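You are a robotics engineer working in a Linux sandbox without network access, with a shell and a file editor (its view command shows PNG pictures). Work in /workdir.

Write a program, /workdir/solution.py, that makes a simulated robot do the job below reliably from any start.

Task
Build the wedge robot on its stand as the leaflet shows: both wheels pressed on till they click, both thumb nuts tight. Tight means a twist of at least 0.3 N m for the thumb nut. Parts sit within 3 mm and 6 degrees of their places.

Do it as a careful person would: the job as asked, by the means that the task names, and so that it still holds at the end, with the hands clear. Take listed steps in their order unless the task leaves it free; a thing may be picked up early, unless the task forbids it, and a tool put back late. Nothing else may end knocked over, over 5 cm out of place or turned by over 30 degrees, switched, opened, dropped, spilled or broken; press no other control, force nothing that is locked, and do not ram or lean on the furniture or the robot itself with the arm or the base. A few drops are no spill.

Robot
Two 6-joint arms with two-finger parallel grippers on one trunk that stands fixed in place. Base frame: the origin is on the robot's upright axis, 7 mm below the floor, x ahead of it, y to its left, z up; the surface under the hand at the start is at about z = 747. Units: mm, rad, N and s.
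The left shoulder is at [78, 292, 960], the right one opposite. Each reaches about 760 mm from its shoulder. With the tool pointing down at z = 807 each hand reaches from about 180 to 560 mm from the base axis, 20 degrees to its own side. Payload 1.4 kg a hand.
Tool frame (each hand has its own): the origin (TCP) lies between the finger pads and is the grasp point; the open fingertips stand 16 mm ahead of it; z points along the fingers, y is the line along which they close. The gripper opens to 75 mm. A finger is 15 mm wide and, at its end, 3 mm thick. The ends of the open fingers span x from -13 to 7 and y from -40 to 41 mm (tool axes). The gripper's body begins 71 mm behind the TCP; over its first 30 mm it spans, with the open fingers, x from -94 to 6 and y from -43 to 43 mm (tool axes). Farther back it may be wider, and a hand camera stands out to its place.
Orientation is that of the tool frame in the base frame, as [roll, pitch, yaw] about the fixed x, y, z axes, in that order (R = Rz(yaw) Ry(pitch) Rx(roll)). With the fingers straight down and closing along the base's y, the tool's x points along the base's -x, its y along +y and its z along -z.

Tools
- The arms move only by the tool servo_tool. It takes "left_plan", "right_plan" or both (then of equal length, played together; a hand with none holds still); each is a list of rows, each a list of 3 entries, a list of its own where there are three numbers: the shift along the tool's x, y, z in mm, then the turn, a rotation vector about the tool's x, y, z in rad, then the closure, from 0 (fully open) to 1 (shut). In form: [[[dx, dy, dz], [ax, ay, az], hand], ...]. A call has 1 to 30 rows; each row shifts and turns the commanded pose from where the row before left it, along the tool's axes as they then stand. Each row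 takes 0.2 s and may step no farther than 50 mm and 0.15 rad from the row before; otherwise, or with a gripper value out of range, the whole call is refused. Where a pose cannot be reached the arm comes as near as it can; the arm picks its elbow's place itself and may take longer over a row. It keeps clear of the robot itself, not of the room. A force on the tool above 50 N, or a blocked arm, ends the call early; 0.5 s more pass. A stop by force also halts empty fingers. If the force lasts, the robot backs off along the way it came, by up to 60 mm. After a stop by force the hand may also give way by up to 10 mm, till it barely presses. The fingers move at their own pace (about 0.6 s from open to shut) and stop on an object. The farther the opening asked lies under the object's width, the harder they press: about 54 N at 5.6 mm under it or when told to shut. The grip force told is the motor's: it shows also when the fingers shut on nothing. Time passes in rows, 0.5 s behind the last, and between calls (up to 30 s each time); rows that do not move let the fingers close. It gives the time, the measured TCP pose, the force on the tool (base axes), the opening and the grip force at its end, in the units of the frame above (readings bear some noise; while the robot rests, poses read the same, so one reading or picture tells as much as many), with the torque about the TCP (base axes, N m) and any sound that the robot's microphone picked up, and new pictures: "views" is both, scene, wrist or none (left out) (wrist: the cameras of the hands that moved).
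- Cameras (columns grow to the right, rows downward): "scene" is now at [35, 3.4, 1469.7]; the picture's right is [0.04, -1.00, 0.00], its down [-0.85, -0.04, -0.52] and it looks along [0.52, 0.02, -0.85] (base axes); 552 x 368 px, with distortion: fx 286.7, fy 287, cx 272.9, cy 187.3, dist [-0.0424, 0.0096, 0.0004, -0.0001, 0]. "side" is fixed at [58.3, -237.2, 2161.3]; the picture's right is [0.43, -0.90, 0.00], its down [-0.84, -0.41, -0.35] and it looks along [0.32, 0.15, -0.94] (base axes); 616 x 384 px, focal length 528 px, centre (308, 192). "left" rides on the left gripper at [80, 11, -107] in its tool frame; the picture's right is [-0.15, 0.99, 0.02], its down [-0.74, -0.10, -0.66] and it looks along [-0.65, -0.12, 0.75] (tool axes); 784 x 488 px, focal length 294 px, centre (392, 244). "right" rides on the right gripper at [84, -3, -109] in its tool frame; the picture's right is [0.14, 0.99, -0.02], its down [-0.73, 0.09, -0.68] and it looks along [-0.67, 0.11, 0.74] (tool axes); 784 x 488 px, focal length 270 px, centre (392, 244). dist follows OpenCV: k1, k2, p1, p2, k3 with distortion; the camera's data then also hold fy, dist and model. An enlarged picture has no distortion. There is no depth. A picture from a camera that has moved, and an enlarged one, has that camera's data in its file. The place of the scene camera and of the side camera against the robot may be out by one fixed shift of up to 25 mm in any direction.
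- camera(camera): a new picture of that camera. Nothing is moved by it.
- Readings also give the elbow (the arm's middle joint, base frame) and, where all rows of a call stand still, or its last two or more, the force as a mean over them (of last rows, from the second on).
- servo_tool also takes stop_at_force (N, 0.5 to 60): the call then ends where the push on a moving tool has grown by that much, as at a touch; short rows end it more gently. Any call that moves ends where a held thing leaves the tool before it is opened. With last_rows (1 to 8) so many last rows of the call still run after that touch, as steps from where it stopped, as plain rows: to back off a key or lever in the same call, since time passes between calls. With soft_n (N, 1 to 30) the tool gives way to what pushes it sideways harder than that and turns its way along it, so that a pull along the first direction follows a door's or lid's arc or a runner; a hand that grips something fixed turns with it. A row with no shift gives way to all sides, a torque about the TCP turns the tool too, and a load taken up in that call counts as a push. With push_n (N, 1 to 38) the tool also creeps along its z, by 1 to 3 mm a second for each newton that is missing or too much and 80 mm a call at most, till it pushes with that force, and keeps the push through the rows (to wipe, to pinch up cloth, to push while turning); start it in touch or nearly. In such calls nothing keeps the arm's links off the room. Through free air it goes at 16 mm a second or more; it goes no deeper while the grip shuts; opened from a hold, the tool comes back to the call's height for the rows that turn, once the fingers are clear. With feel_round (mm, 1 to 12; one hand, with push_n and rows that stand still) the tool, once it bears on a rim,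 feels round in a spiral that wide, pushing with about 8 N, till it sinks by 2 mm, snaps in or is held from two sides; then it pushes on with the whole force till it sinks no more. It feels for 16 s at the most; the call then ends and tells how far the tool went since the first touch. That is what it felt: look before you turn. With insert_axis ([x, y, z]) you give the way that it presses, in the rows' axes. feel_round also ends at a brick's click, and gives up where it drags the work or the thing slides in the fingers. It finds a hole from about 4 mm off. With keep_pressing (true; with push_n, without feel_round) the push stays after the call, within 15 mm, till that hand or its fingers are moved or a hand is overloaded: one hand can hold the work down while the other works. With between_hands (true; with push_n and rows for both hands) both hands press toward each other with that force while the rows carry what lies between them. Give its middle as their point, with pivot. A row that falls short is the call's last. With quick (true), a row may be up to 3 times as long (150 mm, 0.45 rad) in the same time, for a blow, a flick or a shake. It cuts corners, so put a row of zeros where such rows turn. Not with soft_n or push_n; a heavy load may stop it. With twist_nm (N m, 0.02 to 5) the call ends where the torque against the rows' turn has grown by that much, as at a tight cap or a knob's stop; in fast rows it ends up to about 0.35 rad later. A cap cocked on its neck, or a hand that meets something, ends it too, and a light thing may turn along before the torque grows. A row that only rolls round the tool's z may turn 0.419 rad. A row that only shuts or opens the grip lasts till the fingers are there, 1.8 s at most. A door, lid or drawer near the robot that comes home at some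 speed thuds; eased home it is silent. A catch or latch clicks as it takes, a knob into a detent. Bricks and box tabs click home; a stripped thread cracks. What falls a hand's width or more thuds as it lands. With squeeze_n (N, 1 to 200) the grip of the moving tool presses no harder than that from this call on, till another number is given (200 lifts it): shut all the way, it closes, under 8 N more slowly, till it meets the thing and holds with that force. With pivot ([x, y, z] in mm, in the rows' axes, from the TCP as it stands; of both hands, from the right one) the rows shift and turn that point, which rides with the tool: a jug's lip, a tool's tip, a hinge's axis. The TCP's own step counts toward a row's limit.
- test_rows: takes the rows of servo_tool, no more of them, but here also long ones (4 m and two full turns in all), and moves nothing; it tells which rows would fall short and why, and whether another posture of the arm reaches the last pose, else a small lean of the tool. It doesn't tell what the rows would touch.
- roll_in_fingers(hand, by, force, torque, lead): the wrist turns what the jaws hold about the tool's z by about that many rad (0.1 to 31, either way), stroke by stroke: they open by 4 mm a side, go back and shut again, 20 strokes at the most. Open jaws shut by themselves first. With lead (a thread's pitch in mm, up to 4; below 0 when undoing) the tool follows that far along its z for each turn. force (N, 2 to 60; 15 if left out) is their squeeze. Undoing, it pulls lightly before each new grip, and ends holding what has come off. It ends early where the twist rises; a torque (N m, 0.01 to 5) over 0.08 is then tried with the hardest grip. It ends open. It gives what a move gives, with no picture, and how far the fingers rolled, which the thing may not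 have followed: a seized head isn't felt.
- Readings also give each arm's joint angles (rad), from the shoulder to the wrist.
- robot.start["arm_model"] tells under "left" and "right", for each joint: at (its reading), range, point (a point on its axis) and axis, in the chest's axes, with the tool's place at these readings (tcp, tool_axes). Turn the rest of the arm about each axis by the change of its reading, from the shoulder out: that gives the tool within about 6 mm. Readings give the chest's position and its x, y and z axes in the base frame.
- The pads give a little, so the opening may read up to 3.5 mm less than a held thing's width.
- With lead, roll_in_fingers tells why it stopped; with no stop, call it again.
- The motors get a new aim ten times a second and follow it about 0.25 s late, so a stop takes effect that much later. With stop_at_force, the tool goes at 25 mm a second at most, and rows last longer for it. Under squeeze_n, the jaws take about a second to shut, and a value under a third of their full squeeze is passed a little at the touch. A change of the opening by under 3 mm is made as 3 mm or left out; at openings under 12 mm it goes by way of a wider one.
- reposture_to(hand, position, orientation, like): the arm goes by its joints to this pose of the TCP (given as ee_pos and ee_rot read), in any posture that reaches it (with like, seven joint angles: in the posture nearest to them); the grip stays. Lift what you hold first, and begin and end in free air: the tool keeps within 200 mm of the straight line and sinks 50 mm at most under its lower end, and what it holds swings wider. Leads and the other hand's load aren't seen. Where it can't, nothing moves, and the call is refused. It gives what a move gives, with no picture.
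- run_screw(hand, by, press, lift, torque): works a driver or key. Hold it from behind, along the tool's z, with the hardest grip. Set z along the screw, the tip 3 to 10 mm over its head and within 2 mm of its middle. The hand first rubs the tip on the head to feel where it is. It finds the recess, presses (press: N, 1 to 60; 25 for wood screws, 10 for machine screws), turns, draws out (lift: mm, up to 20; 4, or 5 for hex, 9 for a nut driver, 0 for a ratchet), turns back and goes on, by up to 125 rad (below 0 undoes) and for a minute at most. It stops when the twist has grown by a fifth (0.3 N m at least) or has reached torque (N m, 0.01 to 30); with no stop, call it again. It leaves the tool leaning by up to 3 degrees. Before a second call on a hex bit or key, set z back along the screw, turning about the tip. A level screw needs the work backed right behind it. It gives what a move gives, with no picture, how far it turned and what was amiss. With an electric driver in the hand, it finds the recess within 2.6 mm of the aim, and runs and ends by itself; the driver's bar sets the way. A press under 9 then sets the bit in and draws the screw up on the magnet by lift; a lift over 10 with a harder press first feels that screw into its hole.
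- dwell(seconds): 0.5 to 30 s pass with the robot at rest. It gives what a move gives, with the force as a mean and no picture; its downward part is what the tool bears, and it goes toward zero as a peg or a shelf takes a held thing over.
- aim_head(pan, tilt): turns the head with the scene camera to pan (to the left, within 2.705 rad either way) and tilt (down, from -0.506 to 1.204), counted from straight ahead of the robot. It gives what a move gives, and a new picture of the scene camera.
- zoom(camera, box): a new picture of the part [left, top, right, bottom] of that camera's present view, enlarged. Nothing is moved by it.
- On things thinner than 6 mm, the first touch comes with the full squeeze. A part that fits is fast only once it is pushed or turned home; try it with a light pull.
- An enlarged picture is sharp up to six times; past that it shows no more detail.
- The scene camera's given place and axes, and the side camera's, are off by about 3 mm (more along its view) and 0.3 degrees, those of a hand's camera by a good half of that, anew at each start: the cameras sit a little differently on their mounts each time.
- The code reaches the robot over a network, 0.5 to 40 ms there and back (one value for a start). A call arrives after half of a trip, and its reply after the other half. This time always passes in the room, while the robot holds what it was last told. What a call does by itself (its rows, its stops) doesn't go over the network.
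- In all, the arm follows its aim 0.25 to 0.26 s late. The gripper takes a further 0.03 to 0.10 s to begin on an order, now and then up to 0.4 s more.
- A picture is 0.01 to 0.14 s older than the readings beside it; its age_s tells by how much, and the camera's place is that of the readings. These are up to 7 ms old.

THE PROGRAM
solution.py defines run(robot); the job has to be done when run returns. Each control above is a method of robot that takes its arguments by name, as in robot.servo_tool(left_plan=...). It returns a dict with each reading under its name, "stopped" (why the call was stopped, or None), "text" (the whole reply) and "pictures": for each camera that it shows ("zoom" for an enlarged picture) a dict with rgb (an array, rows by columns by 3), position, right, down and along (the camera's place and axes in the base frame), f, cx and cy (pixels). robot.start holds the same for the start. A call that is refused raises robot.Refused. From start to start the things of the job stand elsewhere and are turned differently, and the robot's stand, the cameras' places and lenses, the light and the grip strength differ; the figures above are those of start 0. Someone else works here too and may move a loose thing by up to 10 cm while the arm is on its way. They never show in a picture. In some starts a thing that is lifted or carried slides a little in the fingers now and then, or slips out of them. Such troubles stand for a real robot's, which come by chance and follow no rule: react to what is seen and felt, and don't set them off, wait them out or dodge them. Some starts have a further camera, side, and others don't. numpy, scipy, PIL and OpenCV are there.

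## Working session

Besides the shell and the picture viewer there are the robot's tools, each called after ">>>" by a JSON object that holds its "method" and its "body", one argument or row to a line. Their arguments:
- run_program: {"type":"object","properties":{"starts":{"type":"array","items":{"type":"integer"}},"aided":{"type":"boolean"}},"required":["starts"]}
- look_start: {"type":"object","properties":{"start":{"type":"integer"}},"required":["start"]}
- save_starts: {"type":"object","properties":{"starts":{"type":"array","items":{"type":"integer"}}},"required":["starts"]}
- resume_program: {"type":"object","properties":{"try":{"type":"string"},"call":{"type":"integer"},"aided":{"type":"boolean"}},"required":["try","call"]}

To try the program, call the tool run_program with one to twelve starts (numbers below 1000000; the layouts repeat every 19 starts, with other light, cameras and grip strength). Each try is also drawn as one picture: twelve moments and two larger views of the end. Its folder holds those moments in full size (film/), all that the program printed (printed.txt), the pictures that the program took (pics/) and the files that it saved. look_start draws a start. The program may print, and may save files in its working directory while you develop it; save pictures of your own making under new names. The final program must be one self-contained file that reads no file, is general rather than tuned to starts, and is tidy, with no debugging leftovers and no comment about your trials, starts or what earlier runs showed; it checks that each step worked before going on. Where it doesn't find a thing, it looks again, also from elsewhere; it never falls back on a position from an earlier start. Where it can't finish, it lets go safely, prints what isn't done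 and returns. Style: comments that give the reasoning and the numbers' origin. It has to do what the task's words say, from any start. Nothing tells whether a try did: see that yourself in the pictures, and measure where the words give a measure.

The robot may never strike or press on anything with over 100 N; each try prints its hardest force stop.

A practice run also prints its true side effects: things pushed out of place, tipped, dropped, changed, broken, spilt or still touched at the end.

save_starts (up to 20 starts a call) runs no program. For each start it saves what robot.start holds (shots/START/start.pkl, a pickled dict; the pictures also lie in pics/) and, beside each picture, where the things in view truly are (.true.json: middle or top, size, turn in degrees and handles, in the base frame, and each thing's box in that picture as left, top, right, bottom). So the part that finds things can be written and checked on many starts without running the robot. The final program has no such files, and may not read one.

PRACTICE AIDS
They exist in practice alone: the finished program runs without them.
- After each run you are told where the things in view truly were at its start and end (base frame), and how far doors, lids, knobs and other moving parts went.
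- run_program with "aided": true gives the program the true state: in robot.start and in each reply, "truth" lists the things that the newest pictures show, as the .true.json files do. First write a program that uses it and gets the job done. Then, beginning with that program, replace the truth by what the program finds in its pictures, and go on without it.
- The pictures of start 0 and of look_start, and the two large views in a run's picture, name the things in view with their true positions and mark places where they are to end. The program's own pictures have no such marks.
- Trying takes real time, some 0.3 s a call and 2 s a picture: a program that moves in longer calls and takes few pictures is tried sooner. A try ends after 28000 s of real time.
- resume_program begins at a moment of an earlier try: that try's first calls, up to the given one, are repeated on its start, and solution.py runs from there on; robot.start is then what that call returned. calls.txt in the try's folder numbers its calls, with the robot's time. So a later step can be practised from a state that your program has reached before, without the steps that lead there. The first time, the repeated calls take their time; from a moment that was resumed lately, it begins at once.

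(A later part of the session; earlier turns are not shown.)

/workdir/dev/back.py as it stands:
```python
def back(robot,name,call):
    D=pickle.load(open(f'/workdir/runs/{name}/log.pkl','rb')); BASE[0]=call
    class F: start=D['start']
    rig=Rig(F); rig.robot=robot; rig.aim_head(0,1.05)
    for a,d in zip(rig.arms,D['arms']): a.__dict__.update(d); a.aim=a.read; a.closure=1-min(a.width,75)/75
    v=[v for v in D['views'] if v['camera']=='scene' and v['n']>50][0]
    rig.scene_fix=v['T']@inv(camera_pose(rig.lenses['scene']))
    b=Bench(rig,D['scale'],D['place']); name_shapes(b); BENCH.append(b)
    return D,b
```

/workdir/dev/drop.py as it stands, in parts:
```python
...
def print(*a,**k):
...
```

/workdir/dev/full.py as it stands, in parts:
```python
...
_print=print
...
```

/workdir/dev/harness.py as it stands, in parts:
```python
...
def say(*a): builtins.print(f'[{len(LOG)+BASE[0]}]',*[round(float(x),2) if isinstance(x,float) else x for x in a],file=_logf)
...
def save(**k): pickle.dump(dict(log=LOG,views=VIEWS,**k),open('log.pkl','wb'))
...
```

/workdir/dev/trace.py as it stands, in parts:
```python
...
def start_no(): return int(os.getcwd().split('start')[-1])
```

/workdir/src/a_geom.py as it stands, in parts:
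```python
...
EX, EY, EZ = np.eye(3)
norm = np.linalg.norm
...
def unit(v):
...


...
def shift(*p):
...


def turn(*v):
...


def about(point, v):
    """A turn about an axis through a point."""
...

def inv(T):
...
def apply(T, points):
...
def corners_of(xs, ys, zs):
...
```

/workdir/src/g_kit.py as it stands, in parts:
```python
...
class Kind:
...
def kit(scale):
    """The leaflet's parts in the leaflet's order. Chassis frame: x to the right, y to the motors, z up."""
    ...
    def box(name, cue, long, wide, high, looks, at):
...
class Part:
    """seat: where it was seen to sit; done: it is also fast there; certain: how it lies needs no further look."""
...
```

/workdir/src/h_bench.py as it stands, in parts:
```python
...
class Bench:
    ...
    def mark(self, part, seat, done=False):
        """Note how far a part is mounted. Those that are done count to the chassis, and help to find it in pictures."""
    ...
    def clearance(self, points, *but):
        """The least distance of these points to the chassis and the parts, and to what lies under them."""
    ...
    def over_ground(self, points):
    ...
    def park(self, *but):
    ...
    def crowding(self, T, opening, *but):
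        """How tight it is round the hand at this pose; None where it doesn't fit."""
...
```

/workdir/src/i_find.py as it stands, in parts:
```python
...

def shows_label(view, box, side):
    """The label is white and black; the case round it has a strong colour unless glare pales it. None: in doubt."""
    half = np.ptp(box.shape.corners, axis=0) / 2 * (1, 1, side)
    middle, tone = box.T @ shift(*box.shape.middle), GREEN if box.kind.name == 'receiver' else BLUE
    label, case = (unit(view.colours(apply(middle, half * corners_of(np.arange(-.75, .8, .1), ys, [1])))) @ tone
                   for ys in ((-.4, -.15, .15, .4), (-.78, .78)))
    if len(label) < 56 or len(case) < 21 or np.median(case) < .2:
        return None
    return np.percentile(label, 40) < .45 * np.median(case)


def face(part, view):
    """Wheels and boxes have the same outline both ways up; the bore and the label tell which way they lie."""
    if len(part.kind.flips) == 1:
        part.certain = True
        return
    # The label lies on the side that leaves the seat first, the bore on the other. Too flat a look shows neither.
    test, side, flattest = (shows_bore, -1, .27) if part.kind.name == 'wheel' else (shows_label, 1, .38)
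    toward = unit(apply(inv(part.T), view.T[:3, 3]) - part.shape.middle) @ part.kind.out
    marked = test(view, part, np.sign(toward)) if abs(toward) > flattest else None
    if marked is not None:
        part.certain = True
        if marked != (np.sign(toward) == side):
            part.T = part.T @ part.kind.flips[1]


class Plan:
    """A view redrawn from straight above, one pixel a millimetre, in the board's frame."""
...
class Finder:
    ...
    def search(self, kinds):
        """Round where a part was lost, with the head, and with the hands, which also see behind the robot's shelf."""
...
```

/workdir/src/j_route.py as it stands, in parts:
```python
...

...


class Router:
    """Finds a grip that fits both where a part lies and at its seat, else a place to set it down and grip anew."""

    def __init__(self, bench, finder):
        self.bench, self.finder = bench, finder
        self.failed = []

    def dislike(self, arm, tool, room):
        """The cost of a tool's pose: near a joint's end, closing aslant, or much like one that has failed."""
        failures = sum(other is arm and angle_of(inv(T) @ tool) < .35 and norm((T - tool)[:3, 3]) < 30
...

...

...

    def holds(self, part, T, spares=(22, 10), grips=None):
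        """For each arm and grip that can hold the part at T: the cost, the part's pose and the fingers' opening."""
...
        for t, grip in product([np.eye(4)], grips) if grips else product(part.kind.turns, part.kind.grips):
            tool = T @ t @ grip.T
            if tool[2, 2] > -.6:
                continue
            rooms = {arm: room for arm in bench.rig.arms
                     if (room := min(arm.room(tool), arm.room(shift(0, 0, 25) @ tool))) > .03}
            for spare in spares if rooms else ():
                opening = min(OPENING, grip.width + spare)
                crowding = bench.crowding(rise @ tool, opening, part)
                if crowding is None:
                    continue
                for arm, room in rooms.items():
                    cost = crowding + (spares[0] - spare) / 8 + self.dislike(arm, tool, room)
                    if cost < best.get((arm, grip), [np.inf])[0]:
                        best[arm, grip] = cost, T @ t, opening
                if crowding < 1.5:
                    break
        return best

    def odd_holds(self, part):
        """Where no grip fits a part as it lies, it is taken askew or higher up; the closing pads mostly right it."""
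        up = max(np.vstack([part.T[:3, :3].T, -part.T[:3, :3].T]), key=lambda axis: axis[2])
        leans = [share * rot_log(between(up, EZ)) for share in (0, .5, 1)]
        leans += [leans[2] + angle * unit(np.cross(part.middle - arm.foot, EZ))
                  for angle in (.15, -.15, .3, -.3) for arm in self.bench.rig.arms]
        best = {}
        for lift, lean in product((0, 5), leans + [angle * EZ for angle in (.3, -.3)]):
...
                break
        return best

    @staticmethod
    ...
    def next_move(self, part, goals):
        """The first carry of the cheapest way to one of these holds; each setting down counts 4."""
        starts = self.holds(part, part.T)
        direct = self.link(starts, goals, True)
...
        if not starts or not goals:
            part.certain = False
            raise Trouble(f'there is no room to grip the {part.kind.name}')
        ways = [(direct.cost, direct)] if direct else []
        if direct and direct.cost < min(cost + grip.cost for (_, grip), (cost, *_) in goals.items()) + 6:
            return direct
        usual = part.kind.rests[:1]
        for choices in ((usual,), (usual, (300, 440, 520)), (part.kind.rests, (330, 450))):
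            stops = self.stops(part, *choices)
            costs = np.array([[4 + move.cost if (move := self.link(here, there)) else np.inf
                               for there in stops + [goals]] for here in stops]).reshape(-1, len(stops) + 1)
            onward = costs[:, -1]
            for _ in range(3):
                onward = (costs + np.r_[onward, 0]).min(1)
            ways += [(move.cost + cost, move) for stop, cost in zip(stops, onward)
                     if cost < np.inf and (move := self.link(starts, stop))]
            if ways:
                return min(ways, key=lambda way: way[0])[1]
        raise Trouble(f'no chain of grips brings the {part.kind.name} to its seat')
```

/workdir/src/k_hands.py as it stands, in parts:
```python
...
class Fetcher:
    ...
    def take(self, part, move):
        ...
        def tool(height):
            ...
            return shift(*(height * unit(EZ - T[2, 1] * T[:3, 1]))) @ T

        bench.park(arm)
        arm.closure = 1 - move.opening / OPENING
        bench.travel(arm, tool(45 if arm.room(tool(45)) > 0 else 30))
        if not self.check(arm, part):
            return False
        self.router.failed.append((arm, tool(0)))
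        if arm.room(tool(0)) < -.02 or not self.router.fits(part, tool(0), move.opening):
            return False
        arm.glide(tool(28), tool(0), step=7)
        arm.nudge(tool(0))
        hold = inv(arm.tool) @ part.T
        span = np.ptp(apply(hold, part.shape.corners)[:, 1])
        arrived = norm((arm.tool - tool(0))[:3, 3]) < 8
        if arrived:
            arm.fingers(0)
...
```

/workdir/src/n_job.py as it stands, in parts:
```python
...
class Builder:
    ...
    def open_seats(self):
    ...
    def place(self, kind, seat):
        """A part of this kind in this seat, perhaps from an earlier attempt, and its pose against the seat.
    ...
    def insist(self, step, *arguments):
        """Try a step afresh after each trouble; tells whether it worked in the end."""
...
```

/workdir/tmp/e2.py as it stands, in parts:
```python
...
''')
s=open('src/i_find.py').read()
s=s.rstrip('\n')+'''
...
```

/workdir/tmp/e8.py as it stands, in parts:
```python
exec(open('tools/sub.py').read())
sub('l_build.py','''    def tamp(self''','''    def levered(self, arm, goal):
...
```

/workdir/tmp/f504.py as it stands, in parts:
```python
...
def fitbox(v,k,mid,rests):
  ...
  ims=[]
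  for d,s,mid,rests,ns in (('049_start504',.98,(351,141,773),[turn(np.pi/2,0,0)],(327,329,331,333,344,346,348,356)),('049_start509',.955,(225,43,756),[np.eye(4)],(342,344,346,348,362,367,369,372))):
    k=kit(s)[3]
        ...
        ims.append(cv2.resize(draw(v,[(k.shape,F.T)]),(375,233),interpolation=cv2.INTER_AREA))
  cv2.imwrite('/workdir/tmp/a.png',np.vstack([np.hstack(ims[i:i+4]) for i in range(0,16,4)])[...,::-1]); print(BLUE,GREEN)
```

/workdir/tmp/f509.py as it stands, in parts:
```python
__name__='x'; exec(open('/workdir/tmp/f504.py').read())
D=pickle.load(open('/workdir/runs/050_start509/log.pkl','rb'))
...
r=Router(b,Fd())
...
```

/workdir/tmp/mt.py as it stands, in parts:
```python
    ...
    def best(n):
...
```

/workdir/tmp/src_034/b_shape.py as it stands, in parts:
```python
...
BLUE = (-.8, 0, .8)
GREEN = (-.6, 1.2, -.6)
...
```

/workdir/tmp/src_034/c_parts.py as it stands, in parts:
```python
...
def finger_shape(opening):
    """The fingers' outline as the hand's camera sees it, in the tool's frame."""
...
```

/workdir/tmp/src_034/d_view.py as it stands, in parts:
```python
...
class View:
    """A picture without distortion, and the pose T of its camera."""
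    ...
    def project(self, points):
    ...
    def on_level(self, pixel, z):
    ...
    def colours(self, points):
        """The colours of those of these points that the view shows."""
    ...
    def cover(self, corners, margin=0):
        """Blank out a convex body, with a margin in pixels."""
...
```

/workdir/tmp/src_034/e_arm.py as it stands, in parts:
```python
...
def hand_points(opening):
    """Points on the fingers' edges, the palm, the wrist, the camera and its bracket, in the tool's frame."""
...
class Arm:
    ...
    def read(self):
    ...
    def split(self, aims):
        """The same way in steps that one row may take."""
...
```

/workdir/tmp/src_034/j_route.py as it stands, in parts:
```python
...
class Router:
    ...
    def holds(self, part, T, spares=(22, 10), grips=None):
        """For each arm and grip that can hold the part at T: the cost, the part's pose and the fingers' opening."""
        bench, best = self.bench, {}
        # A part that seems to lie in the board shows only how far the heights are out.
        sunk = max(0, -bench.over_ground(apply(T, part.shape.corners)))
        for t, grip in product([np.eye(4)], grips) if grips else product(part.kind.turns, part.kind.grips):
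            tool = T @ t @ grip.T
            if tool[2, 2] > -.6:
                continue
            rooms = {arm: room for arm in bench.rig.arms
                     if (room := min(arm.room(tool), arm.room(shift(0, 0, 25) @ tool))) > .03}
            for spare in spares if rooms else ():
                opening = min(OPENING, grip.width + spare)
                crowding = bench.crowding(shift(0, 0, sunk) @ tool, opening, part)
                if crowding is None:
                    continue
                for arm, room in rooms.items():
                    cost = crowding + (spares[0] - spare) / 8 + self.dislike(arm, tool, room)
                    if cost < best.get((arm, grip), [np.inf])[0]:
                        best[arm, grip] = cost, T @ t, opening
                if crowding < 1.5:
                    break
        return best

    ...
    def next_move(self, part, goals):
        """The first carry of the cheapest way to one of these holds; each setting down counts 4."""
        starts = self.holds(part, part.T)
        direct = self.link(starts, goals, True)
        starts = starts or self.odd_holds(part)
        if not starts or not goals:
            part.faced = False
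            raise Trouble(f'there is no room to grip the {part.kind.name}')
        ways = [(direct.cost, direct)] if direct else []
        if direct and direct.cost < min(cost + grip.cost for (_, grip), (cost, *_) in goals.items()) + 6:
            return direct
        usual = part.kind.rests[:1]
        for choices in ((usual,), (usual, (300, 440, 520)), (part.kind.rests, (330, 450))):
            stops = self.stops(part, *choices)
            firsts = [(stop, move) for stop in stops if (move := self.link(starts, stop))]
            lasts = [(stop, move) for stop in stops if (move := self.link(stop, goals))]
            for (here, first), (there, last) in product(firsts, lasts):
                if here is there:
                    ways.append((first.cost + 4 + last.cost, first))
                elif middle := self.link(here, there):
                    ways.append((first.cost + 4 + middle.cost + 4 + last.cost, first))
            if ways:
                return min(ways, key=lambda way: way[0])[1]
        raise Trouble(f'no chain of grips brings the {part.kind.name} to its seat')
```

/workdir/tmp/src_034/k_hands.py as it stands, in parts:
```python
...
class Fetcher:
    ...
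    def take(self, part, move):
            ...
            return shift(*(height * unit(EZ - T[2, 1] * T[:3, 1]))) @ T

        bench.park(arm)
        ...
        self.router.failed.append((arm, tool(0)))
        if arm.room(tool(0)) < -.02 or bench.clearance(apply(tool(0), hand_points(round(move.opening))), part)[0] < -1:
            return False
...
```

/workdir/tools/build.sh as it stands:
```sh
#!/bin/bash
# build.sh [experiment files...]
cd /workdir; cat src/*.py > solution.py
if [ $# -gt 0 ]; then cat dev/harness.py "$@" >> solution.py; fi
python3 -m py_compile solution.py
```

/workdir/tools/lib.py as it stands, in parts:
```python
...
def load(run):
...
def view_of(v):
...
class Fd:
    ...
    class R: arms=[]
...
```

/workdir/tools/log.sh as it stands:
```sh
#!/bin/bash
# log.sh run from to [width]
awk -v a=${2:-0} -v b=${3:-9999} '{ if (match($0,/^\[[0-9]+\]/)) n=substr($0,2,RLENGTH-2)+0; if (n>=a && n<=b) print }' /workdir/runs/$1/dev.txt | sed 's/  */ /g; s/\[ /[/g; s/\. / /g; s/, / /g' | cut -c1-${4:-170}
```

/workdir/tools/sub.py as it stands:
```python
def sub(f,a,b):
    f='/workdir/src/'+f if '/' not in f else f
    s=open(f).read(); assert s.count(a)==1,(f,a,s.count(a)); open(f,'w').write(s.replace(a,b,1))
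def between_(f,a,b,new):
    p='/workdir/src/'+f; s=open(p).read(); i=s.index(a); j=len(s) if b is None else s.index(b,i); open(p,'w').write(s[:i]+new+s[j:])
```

```bash
cd /workdir && grep -c "def fits" src/j_route.py; python3 - <<'E'
exec(open('tools/sub.py').read())
f='src/j_route.py'
sub(f,'''class Router:
''','''def awkward(holds):
    """Whether even the best of these holds passes within a millimetre of something, or has failed thrice."""
    return all(cost > 8 for cost, *_ in holds.values())


class Router:
''')
sub(f,'''    def holds(self, part, T, spares''','''    def rise(self, part, T):
        """A part that seems to lie in the board shows only how far the heights are out."""
        return shift(0, 0, max(0, -self.bench.over_ground(apply(T, part.shape.corners))))

    def fits(self, part, tool, opening):
        """Whether the hand, at a part as it lies, keeps out of everything else."""
        return self.bench.clearance(apply(self.rise(part, part.T) @ tool, hand_points(round(opening))), part)[0] > -1

    def holds(self, part, T, spares''')
sub(f,'''        bench, best = self.bench, {}
        # A part that seems to lie in the board shows only how far the heights are out.
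        sunk = max(0, -bench.over_ground(apply(T, part.shape.corners)))
''','''        bench, rise, best = self.bench, self.rise(part, T), {}
''')
sub(f,"bench.crowding(shift(0, 0, sunk) @ tool, opening, part)","bench.crowding(rise @ tool, opening, part)")
sub(f,'''        for lift, lean in product((0, 5), leans + [angle * EZ for angle in (.3, -.3)]):
            if holds := self.holds(part, shift(0, 0, lift) @ about(part.middle, lean) @ part.T, (22, 10, 5)):
                return holds
        return {}
''','''        best = {}
        for lift, lean in product((0, 5), leans + [angle * EZ for angle in (.3, -.3)]):
            holds = self.holds(part, shift(0, 0, lift) @ about(part.middle, lean) @ part.T, (22, 10, 5))
            for (arm, grip), (cost, T, opening) in holds.items():
                cost += lift / 5 + 3 * norm(lean)
                if cost < best.get((arm, grip), [np.inf])[0] and self.fits(part, T @ grip.T, opening):
                    best[arm, grip] = cost, T, opening
            if not awkward(best):
                break
        return best
''')
sub(f,'''        starts = starts or self.odd_holds(part)
''','''        starts = self.odd_holds(part) if awkward(starts) else starts
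''')
sub('src/k_hands.py',"or bench.clearance(apply(tool(0), hand_points(round(move.opening))), part)[0] < -1:","or not self.router.fits(part, tool(0), move.opening):")
E
awk 'length>120' src/*.py; python3 tmp/f509.py | grep -A7 "right 0\.[89]" | cut -c1-110 | uniq | head -24
cat > tmp/lab.py <<'E'
exec(open('/workdir/tools/lib.py').read())
from multiprocessing import Pool
def sample(view,middle,half):
    xs=np.arange(-.75,.8,.1); out=[]
    for y in (-.78,-.5,-.4,-.15,.15,.4,.5,.78):
        c=view.colours(apply(middle,half*corners_of(xs,[y],[1])))
        if len(c)<16: return None
        out.append(c)
    return np.array(out)
def one(run):
    try: D=load(run)
    except Exception: return []
    K={k.name:k for k in kit(D.get('scale',.96))}; R=[]
    for v in D['views']:
        for nm in('battery','receiver'):
            f=[x for x in v['fits'] if x[0]==nm and x[2]>.75 and x[3]>(200 if nm=='battery' else 110)]
            if not f or 'file' not in v or any(x[0] not in(nm,'chassis') and x[2]>.8 for x in v['fits']): continue
            if v['camera']!='scene' and any(x[0]=='chassis' for x in v['fits']): continue
            V=view_of(v); T=V.T@max(f,key=lambda x:x[2])[1]; sh=K[nm].shape; M=T@shift(*sh.middle); h=np.ptp(sh.corners,axis=0)/2
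            if v['camera']!='scene':
                for c in finger_shape(round(v['width'][v['camera']])).hulls: V.cover(apply(v['tool'][v['camera']],c),3)
            for q,hh in ((0,h),(1,h[[0,2,1]]),(2,h),(3,h[[0,2,1]])):
                m=M@turn(q*np.pi/2,0,0); tw=unit(apply(inv(m),V.T[:3,3]))[2]
                if tw>.38 and (s:=sample(V,m,hh)) is not None: R.append((v['file'],nm,v['camera'],q,tw,s))
    return R
with Pool(6) as p: R=sum(p.map(one,[os.path.dirname(f) for f in sorted(glob.glob('/workdir/runs/0[2-5]*/log.pkl'))]),[])
pickle.dump(R,open('/workdir/tmp/lab.pkl','wb')); print(len(R),np.bincount([r[3] for r in R]))
E
timeout 550 python3 tmp/lab.py
```

```text
0
342 right 0.96 [208.91  45.51 747.26  -0.89  -0.14 -51.96]
  sunk 0.3 odd True
   right lean -19 w 28 open 38 cost 8.5 room 0.08 offshelf 7.9 clear 1.8 shelf 4.0 chassis 1.8
   right lean -21 w 28 open 38 cost 9.9 room 0.09 offshelf 8.8 clear 0.7 shelf 6.8 chassis 0.7
   right lean -11 w 28 open 38 cost 9.6 room 0.07 offshelf 7.5 clear 1.4 shelf 1.4 chassis 2.5
--
346 right 0.87 [213.97  45.03 744.89  -0.73  -4.95 -51.97]
  sunk 4.8 odd True
   right lean -16 w 28 open 33 cost 8.8 room 0.10 offshelf 9.5 clear 1.7 shelf 3.2 chassis 1.7
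   right lean -19 w 28 open 33 cost 10.9 room 0.09 offshelf 9.0 clear -0.0 shelf 2.6 chassis -0.0
   right lean 35 w 28 open 38 cost 8.4 room 0.07 offshelf 7.4 clear -1.8 shelf 12.3 chassis -1.8
--
372 right 0.86 [213.57  44.8  745.12  -1.26  -4.26 -52.13]
  sunk 4.2 odd True
   right lean -16 w 28 open 33 cost 8.6 room 0.09 offshelf 9.3 clear 2.0 shelf 3.4 chassis 2.0
   right lean -19 w 28 open 33 cost 10.2 room 0.09 offshelf 9.2 clear 0.2 shelf 2.8 chassis 0.2
   right lean 35 w 28 open 38 cost 8.6 room 0.07 offshelf 7.0 clear -1.5 shelf 12.0 chassis -1.5
401 [334  15  12  40]
```

```bash
cd /workdir && cat > tmp/lab2.py <<'E'
__name__='x'; exec(open('/workdir/tmp/f504.py').read())
R=pickle.load(open('/workdir/tmp/lab.pkl','rb'))
k=kit(.98)[3]
for n in (327,331,344,346):
    v=V('049_start504',n); F=fitbox(v,k,(351,141,773),[turn(np.pi/2,0,0)]); h=np.ptp(k.shape.corners,axis=0)/2
    R.append((f'/workdir/runs/049_start504/pics/{n}_zoom.png','battery','left',0,.8,np.array([v.colours(apply(F.T@shift(*k.shape.middle),h*corners_of(np.arange(-.75,.8,.1),[y],[1]))) for y in (-.78,-.5,-.4,-.15,.15,.4,.5,.78)])))
import collections
X=[]
for f,nm,cam,q,tw,s in R:
    tone=GREEN if nm=='receiver' else BLUE
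    lab,case=unit(s[2:6].reshape(-1,3))@tone,unit(s[[0,7]].reshape(-1,3))@tone
    old=None if np.median(case)<.2 else bool(np.percentile(lab,40)<.45*np.median(case))
    red=np.log(s[...,0]+10); st=[np.median(red[1]-red[0]),np.median(red[6]-red[7])]
    X.append((old,min(st),max(np.abs(st)),np.median(s[[0,7],:,0]),f,nm,cam,q))
for key in (True,False,None):
  for hand in (1,0):
    x=np.array([r[1:4] for r in X if r[0] is key and (r[6]!='scene')==hand],float)
    if len(x): print(key,'hand' if hand else 'head',len(x),'min step',np.percentile(x[:,0],[0,2,10,50,90,100]).round(2),'max',np.percentile(x[:,1],[0,2,50,90,100]).round(2))
odd=[r for r in X if r[0] is None or (r[0] and r[1]<.35) or (r[0] is False and r[1]>.1)]
print(len(odd)); ims=[]
for r in odd[:42]:
    im=cv2.imread(r[4]); h,w=im.shape[:2]; im=cv2.resize(im[h//8:-h//8,w//4:-w//4],(210,190),interpolation=cv2.INTER_AREA)
    cv2.putText(im,f'{r[0]} q{r[7]} {r[1]:.2f} {r[2]:.2f} {r[3]:.0f}',(2,14),0,.48,(0,255,255),1); ims.append(im)
while len(ims)%7: ims.append(ims[0]*0)
cv2.imwrite('/workdir/tmp/a.png',np.vstack([np.hstack(ims[i:i+7]) for i in range(0,len(ims),7)]))
E
python3 tmp/lab2.py
```

```text
True hand 246 min step [0.34 0.67 0.98 1.14 1.7  2.34] max [0.84 0.99 1.26 1.82 2.44]
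True head 71 min step [0.67 0.68 1.03 1.19 1.4  1.54] max [0.79 0.81 1.21 1.41 1.56]
False hand 23 min step [-0.55 -0.39 -0.14 -0.02  0.    0.  ] max [0.01 0.01 0.03 0.15 0.55]
False head 8 min step [-0.19 -0.19 -0.18 -0.18 -0.11 -0.02] max [0.08 0.09 0.18 0.18 0.19]
None hand 17 min step [-0.96 -0.94 -0.4   0.16  0.9   1.05] max [0.02 0.04 0.61 1.01 1.1 ]
None head 40 min step [-0.25 -0.22 -0.21 -0.07  0.29  0.59] max [0.01 0.04 0.16 0.3  0.74]
58
```

View /workdir/tmp/a.png

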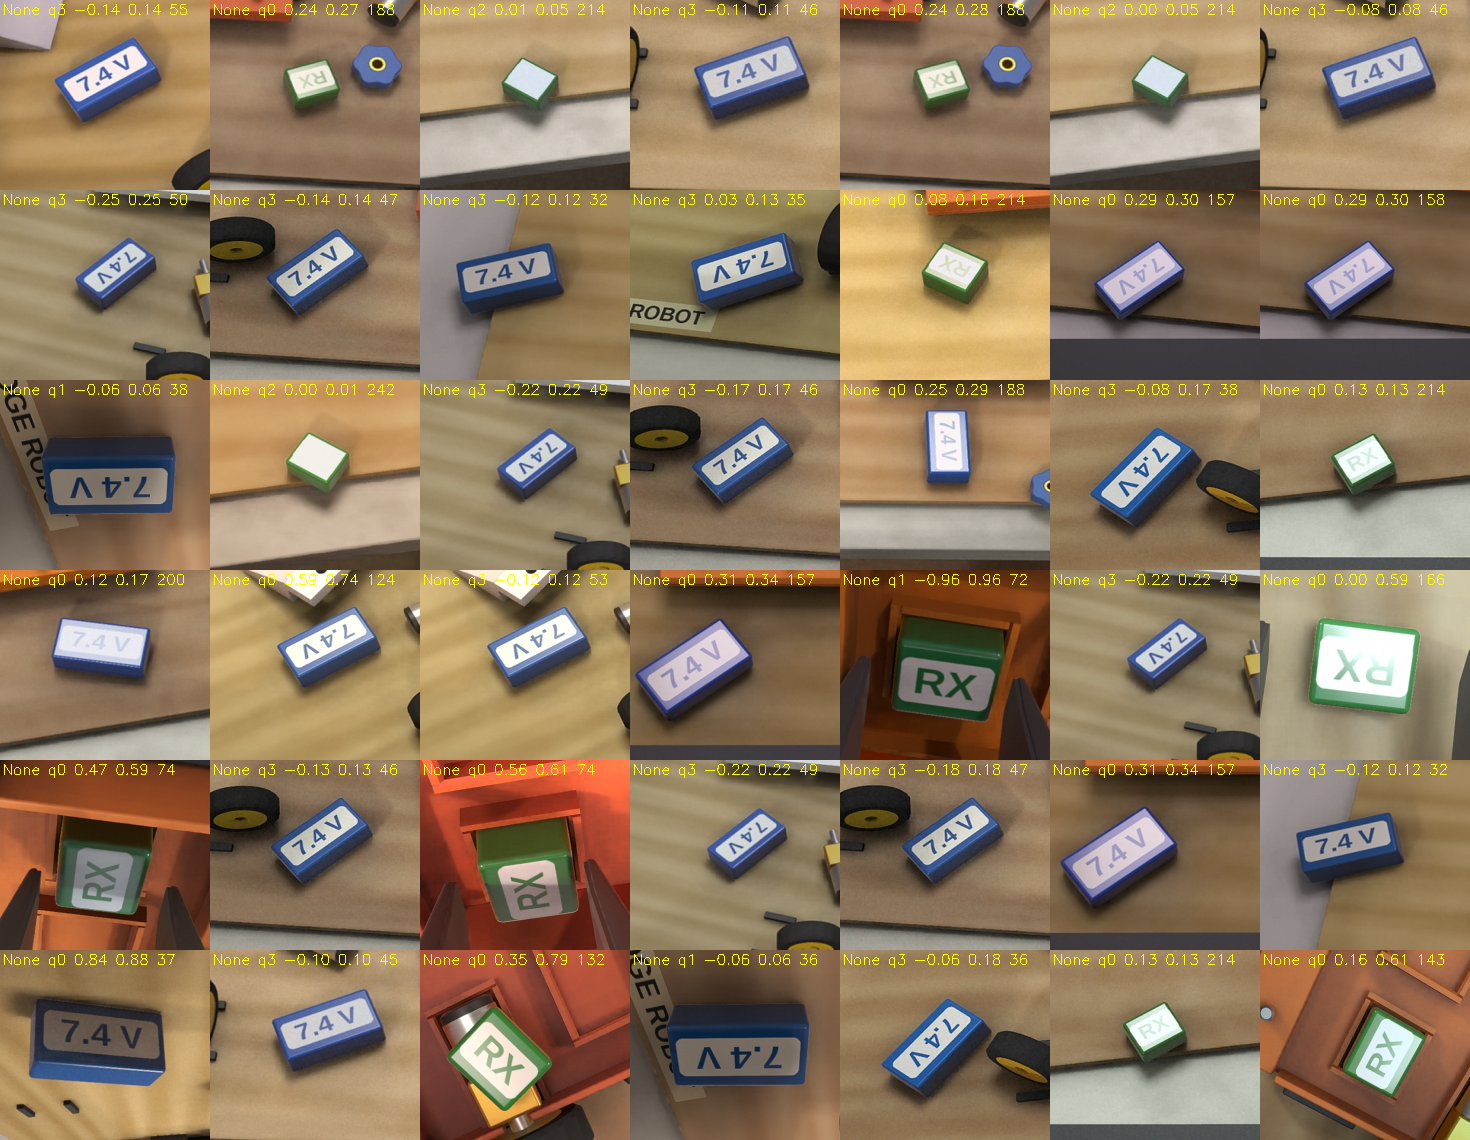

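```bash
cd /workdir && python3 - <<'E'
exec(open('tools/sub.py').read())
f='src/i_find.py'; s=open(f).read()
a,b=s.index('def shows_label'),s.index('def face(')
s=s[:a]+'''def shows_label(view, box, side):
    """The white label has three times the red of the blue or green case round it. None: in doubt."""
    half, middle = np.ptp(box.shape.corners, axis=0) / 2 * (1, 1, side), box.T @ shift(*box.shape.middle)
    # Lines just inside and outside the label's long edges, which lie at 0.61 of the way out.
    lines = [view.colours(apply(middle, half * corners_of(np.linspace(-.75, .75, 16), [y], [1])))[:, 0]
             for y in (-.5, .5, -.78, .78)]
    if min(map(len, lines)) < 10:
        return None
    label, case = np.reshape([np.median(line) + 10 for line in lines], (2, 2))
    # Glare pales both alike.
    return True if min(label / case) > 1.35 else False if max(label / case) < 1.2 and max(case) < 120 else None


'''+s[b:]
open(f,'w').write(s)
sub(f,'''            part.T = part.T @ part.kind.flips[1]
''','''            part.T = part.T @ part.kind.flips[1]
    # What five sides leave in doubt is taken as its edges fit best; each later look tests it again.
    part.certain |= len(part.looks) > 4
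''')
E
awk 'length>120' src/*.py; python3 - <<'E'
import pickle,numpy as np,collections
R=pickle.load(open('/workdir/tmp/lab.pkl','rb')); C=collections.Counter()
for f,nm,cam,q,tw,s in R:
    tone=(-.6,1.2,-.6) if nm=='receiver' else (-.8,0,.8); u=lambda x:x/np.linalg.norm(x,axis=1,keepdims=True)
    lab,case=u(s[2:6].reshape(-1,3))@tone,u(s[[0,7]].reshape(-1,3))@tone
    old=None if np.median(case)<.2 else bool(np.percentile(lab,40)<.45*np.median(case))
    l,c=(np.median(s[[1,6,0,7],:,0],axis=1)+10).reshape(2,2)
    C[q,old,True if min(l/c)>1.35 else False if max(l/c)<1.2 and max(c)<120 else None]+=1
for k,v in sorted(C.items(),key=str): print(k,v)
E
sed -n '/^class Finder/,$p' src/i_find.py; grep -n "looks" src/[g-n]*.py
```

```text
(0, None, None) 14
(0, None, True) 7
(0, True, True) 313
(1, False, False) 10
(1, False, None) 1
(1, None, False) 3
(1, None, None) 1
(2, False, False) 5
(2, None, None) 3
(2, True, True) 4
(3, False, False) 15
(3, None, False) 25
class Finder:
    """Colour proposes where a part may lie; its edges in a closer picture decide."""

    def __init__(self, bench):
        self.bench = bench
        self.bare, self.lost, self.mistaken, self.in_vain = None, {}, [], 0
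        # Off the board come the leaflet's pictures, the table's edge and the floor.
        self.likely = np.interp((np.abs(Plan.CELLS + Plan.CORNER) - bench.scale * BOARD).max(2), (10, 50), (1, .2))

    def missing(self, kind):
        return sum(part.kind is kind for part in self.bench.parts) < len(kind.seats)

    def cues(self, kind):
        """A ramp that has fallen may lie on its red handle."""
        return (kind.cue, 'grey') if kind.name == 'ramp' and kind in self.lost else (kind.cue,)

    def guesses(self, kind, view, point, things):
        """Sets of poses for a part seen at about this point, the likeliest set first."""
        bench = self.bench
        step = np.clip(400 / kind.shape.reach, 6, 15)

        def lying(rest, level):
            foot = np.r_[view.on_level(view.project(point), level + 12)[:2], level]
            return [kind.lying(foot, yaw, rest) for yaw in kind.yaws(rest, step)]

        def tipped(poses, axes):
            return [about(apply(T, kind.shape.middle), axis) @ T for T in poses for axis in axes]

        level, brink = bench.ground_at(point)
        yield lying(kind.rests[0], level)
        if brink is not None:
            yield tipped(lying(kind.rests[0], bench.board_z - 4), [brink * angle for angle in (.25, .5, .75)])
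        for rest in kind.rests[1:]:
            yield lying(rest, level)
        if kind in self.lost:
            # A part that fell may lie at any slant, on the first thing that the line of sight comes near.
            sight = np.array([view.on_level(view.project(point), level + z) for z in range(90, 11, -3)])
            near = np.min([shape.gap(apply(inv(T), sight)) for shape, T in things], axis=0) < 10
            level = sight[near.argmax() if near.any() else -1, 2] - 12
            axes = [rz(k * 2 * np.pi / count) @ EX * angle for angle, count in ((0, 1), (.28, 6), (.56, 10))
                    for k in range(count)]
            for rest in kind.rests:
                yield tipped(lying(rest, level), axes)

    def identify(self, kind, view, point, things):
        found = Fit(np.eye(4))
        for guesses in self.guesses(kind, view, point, things):
            prior = belief((10, 10, 4), (.05, .05, .2), pose(guesses[0][:3, :3].T))
            other = seek(view, kind.shape, guesses, prior, min(kind.shape.reach, 32), things, level=True,
                         grain=np.clip(kind.shape.reach / 30, .9, 2), tries=3 + len(guesses) // 50)
            if other.merit > found.merit + .05 and plausible(view, kind, other, things):
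                found = other
            if found.support > .8:
                break
        return found

    def believable(self, part, found):
        """A fallen part has every slant to fit by chance, and a place that has misled once may do so again."""
        if any(norm(part.middle - other.middle) < 14 for other in self.bench.parts):
            return False
        if any(other.kind is part.kind and norm(part.middle - other.middle) < 25 for other in self.mistaken):
            return found.support > .8
        return found.support > SURE and (part.kind not in self.lost or found.merit > SURE - .05)

    def add(self, part, view):
        """A picture gives the distance to 1.5 % at worst; the ground under the part gives it better."""
        bench = self.bench
        face(part, view)
        part.certain &= part.kind not in self.lost
        ray = part.middle - view.T[:3, 3]
        farther = -bench.over_ground(apply(part.T, part.shape.corners)) / ray[2]
        if abs(farther) < .015:
            part.T = shift(*(farther * ray)) @ part.T
        bench.parts.append(part)

    def scan(self, camera, plans, kinds, near=None):
        """Add the missing parts of these kinds that the plans show on open ground or, near a point, on anything."""
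        bench = self.bench
        # The surest colours first, so that the parts they find are out of the way of the vaguer ones.
        for colour in ('red', 'blue', 'green', 'dark', 'odd', 'grey'):
            likely = self.likely.copy()
            if near is not None:
                likely *= np.exp(-(norm((plans[0].point(Plan.CELLS) - near)[..., :2], axis=2) / 110) ** 2)
            for _ in range(6):
                wanted = [kind for kind in kinds if self.missing(kind) and colour in self.cues(kind)]
                if not wanted:
                    break
                things = bench.things()
                if near is None:
                    grounds = [plan.open_ground(things + bench.fixtures[1:]) for plan in plans]
                else:
                    alike = [(part.shape, part.T) for part in bench.parts if part.kind in wanted]
                    grounds = [.3 * plan.open_ground(alike) + .7 * plan.open_ground(things[1:]) for plan in plans]
                cue = np.max([plan.cue(colour) * ground for plan, ground in zip(plans, grounds)], 0)
                cue = cv2.GaussianBlur(cue * likely, (0, 0), 8)
                u, v = np.unravel_index(cue.argmax(), cue.shape)[::-1]
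                if cue.max() < .008:
                    break
                point = plans[0].point((u, v))
                view = camera.look(point, max(kind.shape.reach for kind in wanted) + 30)
                fits = {self.identify(kind, view, point, things): kind for kind in wanted}
                found = max(fits, key=lambda f: (f.support - SURE) * f.length)
                part = Part(fits[found], found.T)
                if self.believable(part, found):
                    self.add(part, view)
                else:
                    cv2.circle(likely, (int(u), int(v)), 28, 0, -1)

    def from_head(self, kinds):
        bench = self.bench
        bench.park()
        plans = [Plan(bench, bench.rig.look(apply(bench.board, (x, y, 10)), 140))
                 for x, y in product((-300, 0, 300), (-110, 90))]
        if self.bare is None:
            marked = np.min([np.where(plan.open_ground([]), plan.cue('odd') + plan.cue('dark'), 1)
                             for plan in plans], axis=0)
            self.bare = cv2.distanceTransform((marked < .12).astype(np.uint8), cv2.DIST_L2, 3)
        self.scan(bench.rig, plans, kinds)

    def bare_round(self, point):
        """How far from this point the first look showed nothing on the board, not even a wheel's chock."""
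        u, v = (apply(inv(self.bench.board), point)[:2] - Plan.CORNER).astype(int)
        return self.bare[v, u]

    def from_hand(self, arm, kinds, near=None):
        self.scan(arm, [Plan(self.bench, arm.look())], kinds, near)

    def lose(self, arm, part):
        """A part is not where it was thought to be: forget it, and look round from this hand."""
        self.bench.mark(part, None)
        self.bench.parts.remove(part)
        if part.certain or part.kind not in self.lost:
            self.lost[part.kind] = part
        else:
            self.mistaken.append(part)
        self.from_hand(arm, [part.kind], self.lost[part.kind].middle)

    def revisit(self, kinds):
        for kind in kinds:
            if kind in self.lost and self.missing(kind):
                self.from_hand(self.bench.visit(self.lost[kind], 120), [kind], self.lost[kind].middle)

    def search(self, kinds):
        """Round where a part was lost, with the head, and with the hands, which also see behind the robot's shelf."""
        bench = self.bench
        for way in (self.revisit, self.from_head, self.revisit, self.revisit):
            if any(map(self.missing, kinds)):
                way(kinds)
        for x, y, arm in product((250, 400), (330, 150, -30), bench.rig.arms[::-1]):
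            if not any(map(self.missing, kinds)):
                break
            bench.park(arm)
            arm.closure = 0.
            bench.travel(arm, pose(rz(-arm.sign * 100 * DEG) @ TOOL_DOWN @ rotv([0, .2, 0]),
                                   (x, arm.sign * y, bench.board_z + (190 if x < 300 else 150))))
            self.from_hand(arm, kinds)
        self.in_vain = self.in_vain + 1 if any(map(self.missing, kinds)) else 0
        if self.in_vain:
            self.mistaken = []
src/g_kit.py:82:    def box(name, cue, long, wide, high, looks, at):
src/g_kit.py:86:        return Kind(name, labelled_box(scale, long, wide, high, *looks), cue, turns(2), [on_side, on_end, on_top],
src/g_kit.py:119:        self.looks = []
src/h_bench.py:149:                merit = min([.4] + [norm(look - earlier) for earlier in part.looks]) - norm(spot) / 250
src/h_bench.py:157:        part.looks.append(look)
src/i_find.py:67:    part.certain |= len(part.looks) > 4
src/k_hands.py:80:        arm.held, arm.source, part.looks = part, part.T @ chosen if move.last else move.goal, []
src/l_build.py:31:        """The other hand looks from the side, where the held part hides the chassis from its own hand's camera."""
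src/l_build.py:164:            if part.looks:
src/l_build.py:170:        part.T, part.looks = found.T, []
```

```bash
cd /workdir && sed -i 's/is taken as its edges fit best; each later look/is taken as it was first fitted; each later look/' src/i_find.py && cat > dev/job_exp.py <<'E'
def run(robot):
    try:
        name,call,done,count=JOB[start_no()]; D,b=back(robot,name,call)
        for k,seat in [(k,seat) for k in b.kinds for seat in k.seats][:done]: p=Part(k,b.place@seat); p.certain=True; b.parts.append(p); b.mark(p,seat,True)
        B=Builder(b); B.fetcher.finder.search(b.kinds)
        for job in B.open_seats()[:count]: say('JOB',B.insist(B.mount,*job))
        b.park()
    except (Exception,Halt): say(traceback.format_exc()[-700:]); _print('CRASH',traceback.format_exc()[-200:])
    finally: save(scale=D['scale'],place=b.place)
LIMIT[:]=[260,2000]
JOB={509:('050_start509',296,5,1),504:('050_start504',283,5,1)}
E
tools/build.sh dev/trace.py dev/full.py dev/back.py dev/job_exp.py
```

```text
(no output)
```

>>> {"method": "resume_program", "body": {
  "try": "049_start509",
  "call": 296
}}

```text
start 509: the program ran to its end; ended at 819 s after 73 calls; force stops 0; side effects: none; picture: runs/051_start509/film.png
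truly, at the start (base frame, mm): gear motor middle [331.0, 118.0, 756.0], turned -49.0 degrees; gear motor middle [328.0, -148.0, 756.0], turned -174.0 degrees; battery pack middle [225.0, 43.0, 756.0], turned -53.0 degrees; radio receiver middle [263.0, -322.0, 755.0], turned 160.0 degrees; front ramp middle [420.0, 194.0, 761.0], turned -84.0 degrees; top plate middle [473.0, -311.0, 756.0], turned 155.0 degrees; robot wheel middle [246.0, 175.0, 768.0], turned 90.0 degrees; robot wheel middle [240.0, -194.0, 768.0], turned -93.0 degrees; thumb nut middle [199.0, -335.0, 753.0], turned -19.0 degrees; thumb nut middle [236.0, 281.0, 753.0], turned 115.0 degrees; robot chassis middle [340.0, -5.0, 785.0], turned -90.0 degrees; wedge work board middle [330.0, -5.0, 754.0], turned -90.0 degrees; wedge robot leaflet middle [658.0, -83.0, 870.0], turned -90.0 degrees
truly, at the end (base frame, mm): gear motor middle [367.0, 45.0, 779.0], turned 2.0 degrees; gear motor middle [369.0, -54.0, 779.0], turned -174.0 degrees; battery pack middle [320.0, 15.0, 778.0], turned 91.0 degrees; radio receiver middle [322.0, -43.0, 778.0], turned 91.0 degrees; front ramp middle [420.0, 194.0, 761.0], turned -84.0 degrees; top plate middle [473.0, -311.0, 756.0], turned 155.0 degrees; robot wheel middle [366.0, 71.0, 779.0], turned 2.0 degrees; robot wheel middle [370.0, -80.0, 779.0], turned 2.0 degrees; thumb nut middle [199.0, -335.0, 753.0], turned -19.0 degrees; thumb nut middle [236.0, 281.0, 753.0], turned 115.0 degrees
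```

>>> {"method": "resume_program", "body": {
  "try": "049_start504",
  "call": 283
}}

```text
start 504: the program ran to its end; ended at 799 s after 66 calls; force stops 0; side effects: none; picture: runs/052_start504/film.png
truly, at the start (base frame, mm): gear motor middle [417.0, 190.0, 769.0], turned -13.0 degrees; gear motor middle [400.0, -130.0, 769.0], turned -63.0 degrees; battery pack middle [309.0, 161.0, 768.0], turned -47.0 degrees; radio receiver middle [232.0, 54.0, 763.0], turned 171.0 degrees; front ramp middle [512.0, 286.0, 774.0], turned 68.0 degrees; top plate middle [445.0, -301.0, 768.0], turned 66.0 degrees; robot wheel middle [327.0, 212.0, 781.0], turned -81.0 degrees; robot wheel middle [297.0, -160.0, 781.0], turned 120.0 degrees; thumb nut middle [245.0, -357.0, 757.0], turned -160.0 degrees; thumb nut middle [289.0, -32.0, 765.0], turned -118.0 degrees; robot chassis middle [413.0, 28.0, 798.0], turned -94.0 degrees; wedge work board middle [403.0, 29.0, 767.0], turned -94.0 degrees
truly, at the end (base frame, mm): gear motor middle [449.0, 77.0, 792.0], turned -1.0 degrees; gear motor middle [443.0, -25.0, 792.0], turned 179.0 degrees; battery pack middle [398.0, 50.0, 792.0], turned -93.0 degrees; radio receiver middle [394.0, -10.0, 791.0], turned -93.0 degrees; front ramp middle [512.0, 286.0, 774.0], turned 68.0 degrees; top plate middle [445.0, -301.0, 768.0], turned 66.0 degrees; robot wheel middle [450.0, 105.0, 792.0], turned -4.0 degrees; robot wheel middle [441.0, -52.0, 792.0], turned -4.0 degrees; thumb nut middle [245.0, -357.0, 757.0], turned -160.0 degrees; thumb nut middle [289.0, -32.0, 765.0], turned -118.0 degrees
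the battery does not sit in its place
```

```bash
cd /workdir && tools/build.sh; for r in $(ls runs | tail -2); do echo $r; tools/log.sh $r 0 999 120 | grep -v "identify\|add \|clings\|gauge\|on_board"; done
```

```text
051_start509
[316] visit battery@[211 45 758.] right [200 46 812.]
[317] check False battery@[209 46 757.] certain True batt 0.94/185
[317] odd_holds 14
[317] next_move battery@[209 46 757.] right cost 9.9 w 28 open 38 lean -5 last False to [331 -212 747.]
[319] check True battery@[213 47 757.] certain True batt 0.98/284
[326] take True width 27.8
[335] set_down 
[335] next_move battery@[330 -211 759.] right cost 1.8 w 28 open 50 lean 5 last True to [313 19 770.]
[337] check True battery@[332 -213 755.] certain True batt 0.89/284
[341] take True width 27.2
[356] inspect [-0.6 -0 -0.4 -0.5 0.5 0.2] batt 0.99/235 chas 0.78/1781 
[358] inspect [-0.8 -0 -0.9 -0.5 0.5 0.2] batt 0.99/219 chas 0.79/2069 
[366] press right
[367] inspect [-0.8 -0 -0.7 -0.1 0.7 0.2] batt 0.98/244 chas 0.82/1901 
[367] mount ed battery t=914
[367] JOB True
052_start504
[301] visit battery@[342 147 775.] left [351 190 802.]
[302] check True battery@[341 145 773.] certain True batt 0.99/290
[302] next_move battery@[341 145 773.] left cost 8.8 w 55 open 75 lean 50 last True to [391 57 783.]
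[305] check True battery@[340 146 771.] certain True batt 0.91/163
[312] take True width 53.8
[328] inspect [1.3 -4.7 1.9 0 -0.9 -179.8] batt 0.85/194 chas 0.78/1642 
[328] PRINT the battery does not sit in its place
[332] visit battery@[385 54 797.] left [382 41 853.]
[333] inspect [1.1 -0.6 2.1 -1.1 1.8 179.8] batt 0.85/266 chas 0.72/1835 
[335] inspect [0.4 -0.1 0.8 0.4 -1.5 -179.8] batt 0.94/249 chas 0.75/2152 
[346] press left
[347] inspect [0.6 -0.2 0.3 0.6 -0.7 -179.9] batt 0.94/243 chas 0.75/2155 
[347] mount ed battery t=905
[347] JOB True
```

```bash
cd /workdir && cat > tools/onboard.py <<'E'
# chassis against board, first and last head pictures of clean runs
exec(open('/workdir/tools/lib.py').read())
from multiprocessing import Pool
def one(run):
    J=[(f,json.load(open(f[:-3]+'json'))) for f in sorted(glob.glob(run+'/pics/*_zoom.png'),key=lambda f:int(os.path.basename(f).split('_')[0]))]
    H=[(f,j) for f,j in J if j['position'][2]>1300]
    f1,j1=H[-1]; f0,j0=min(H[:24],key=lambda h:abs(h[1]['f']-j1['f'])+abs(h[1]['cx']-j1['cx'])+abs(h[1]['cy']-j1['cy']))
    V=[View(dict(j,rgb=cv2.imread(f)[...,::-1])) for f,j in ((f0,j0),(f1,j1))]
    z=j1['position'][2]-722; c=V[1].on_level(np.array([V[1].width,V[1].height])/2,z)
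    X,Y=np.meshgrid(np.arange(150,720.),np.arange(-520,520.)); P=np.dstack([X,Y,0*X+z])
    A,B=[cv2.remap(v.rgb,v.project(P).astype(np.float32),None,cv2.INTER_CUBIC) for v in V]
    return run,A,B
runs=[sorted(glob.glob('/workdir/runs/'+a))[0] for a in sys.argv[1:]]
ims=[]
for run,A,B in map(one,runs):
    g=[cv2.cvtColor(x,cv2.COLOR_RGB2GRAY).astype(float) for x in (A,B)]
    ims.append(np.clip(128+3*(g[1]-g[0]),0,255).astype(np.uint8).T[::-1,::-1])
cv2.imwrite('/workdir/tmp/b.png',np.vstack(ims))
E
python3 tools/onboard.py 049_start505 045_start221; ls runs/049_start502/pics | grep png | cut -d_ -f1 | sort -n | tail -105 | tr '\n' ' '; python3 tools/pics.py 049_start502 470 600 7
```

```text
338 346 348 351 353 357 359 364 373 376 378 379 383 384 387 388 391 392 394 395 400 402 406 412 414 417 421 424 427 430 433 437 440 443 449 454 457 466 468 471 474 477 481 484 487 490 493 496 503 508 511 517 519 522 525 529 533 535 538 550 565 576 587 599 611 625 639 651 665 677 688 698 709 726 730 736 741 745 751 753 757 761 763 765 778 793 805 817 830 842 856 868 881 894 909 920 931 943 960 962 963 967 980 984 985 
```

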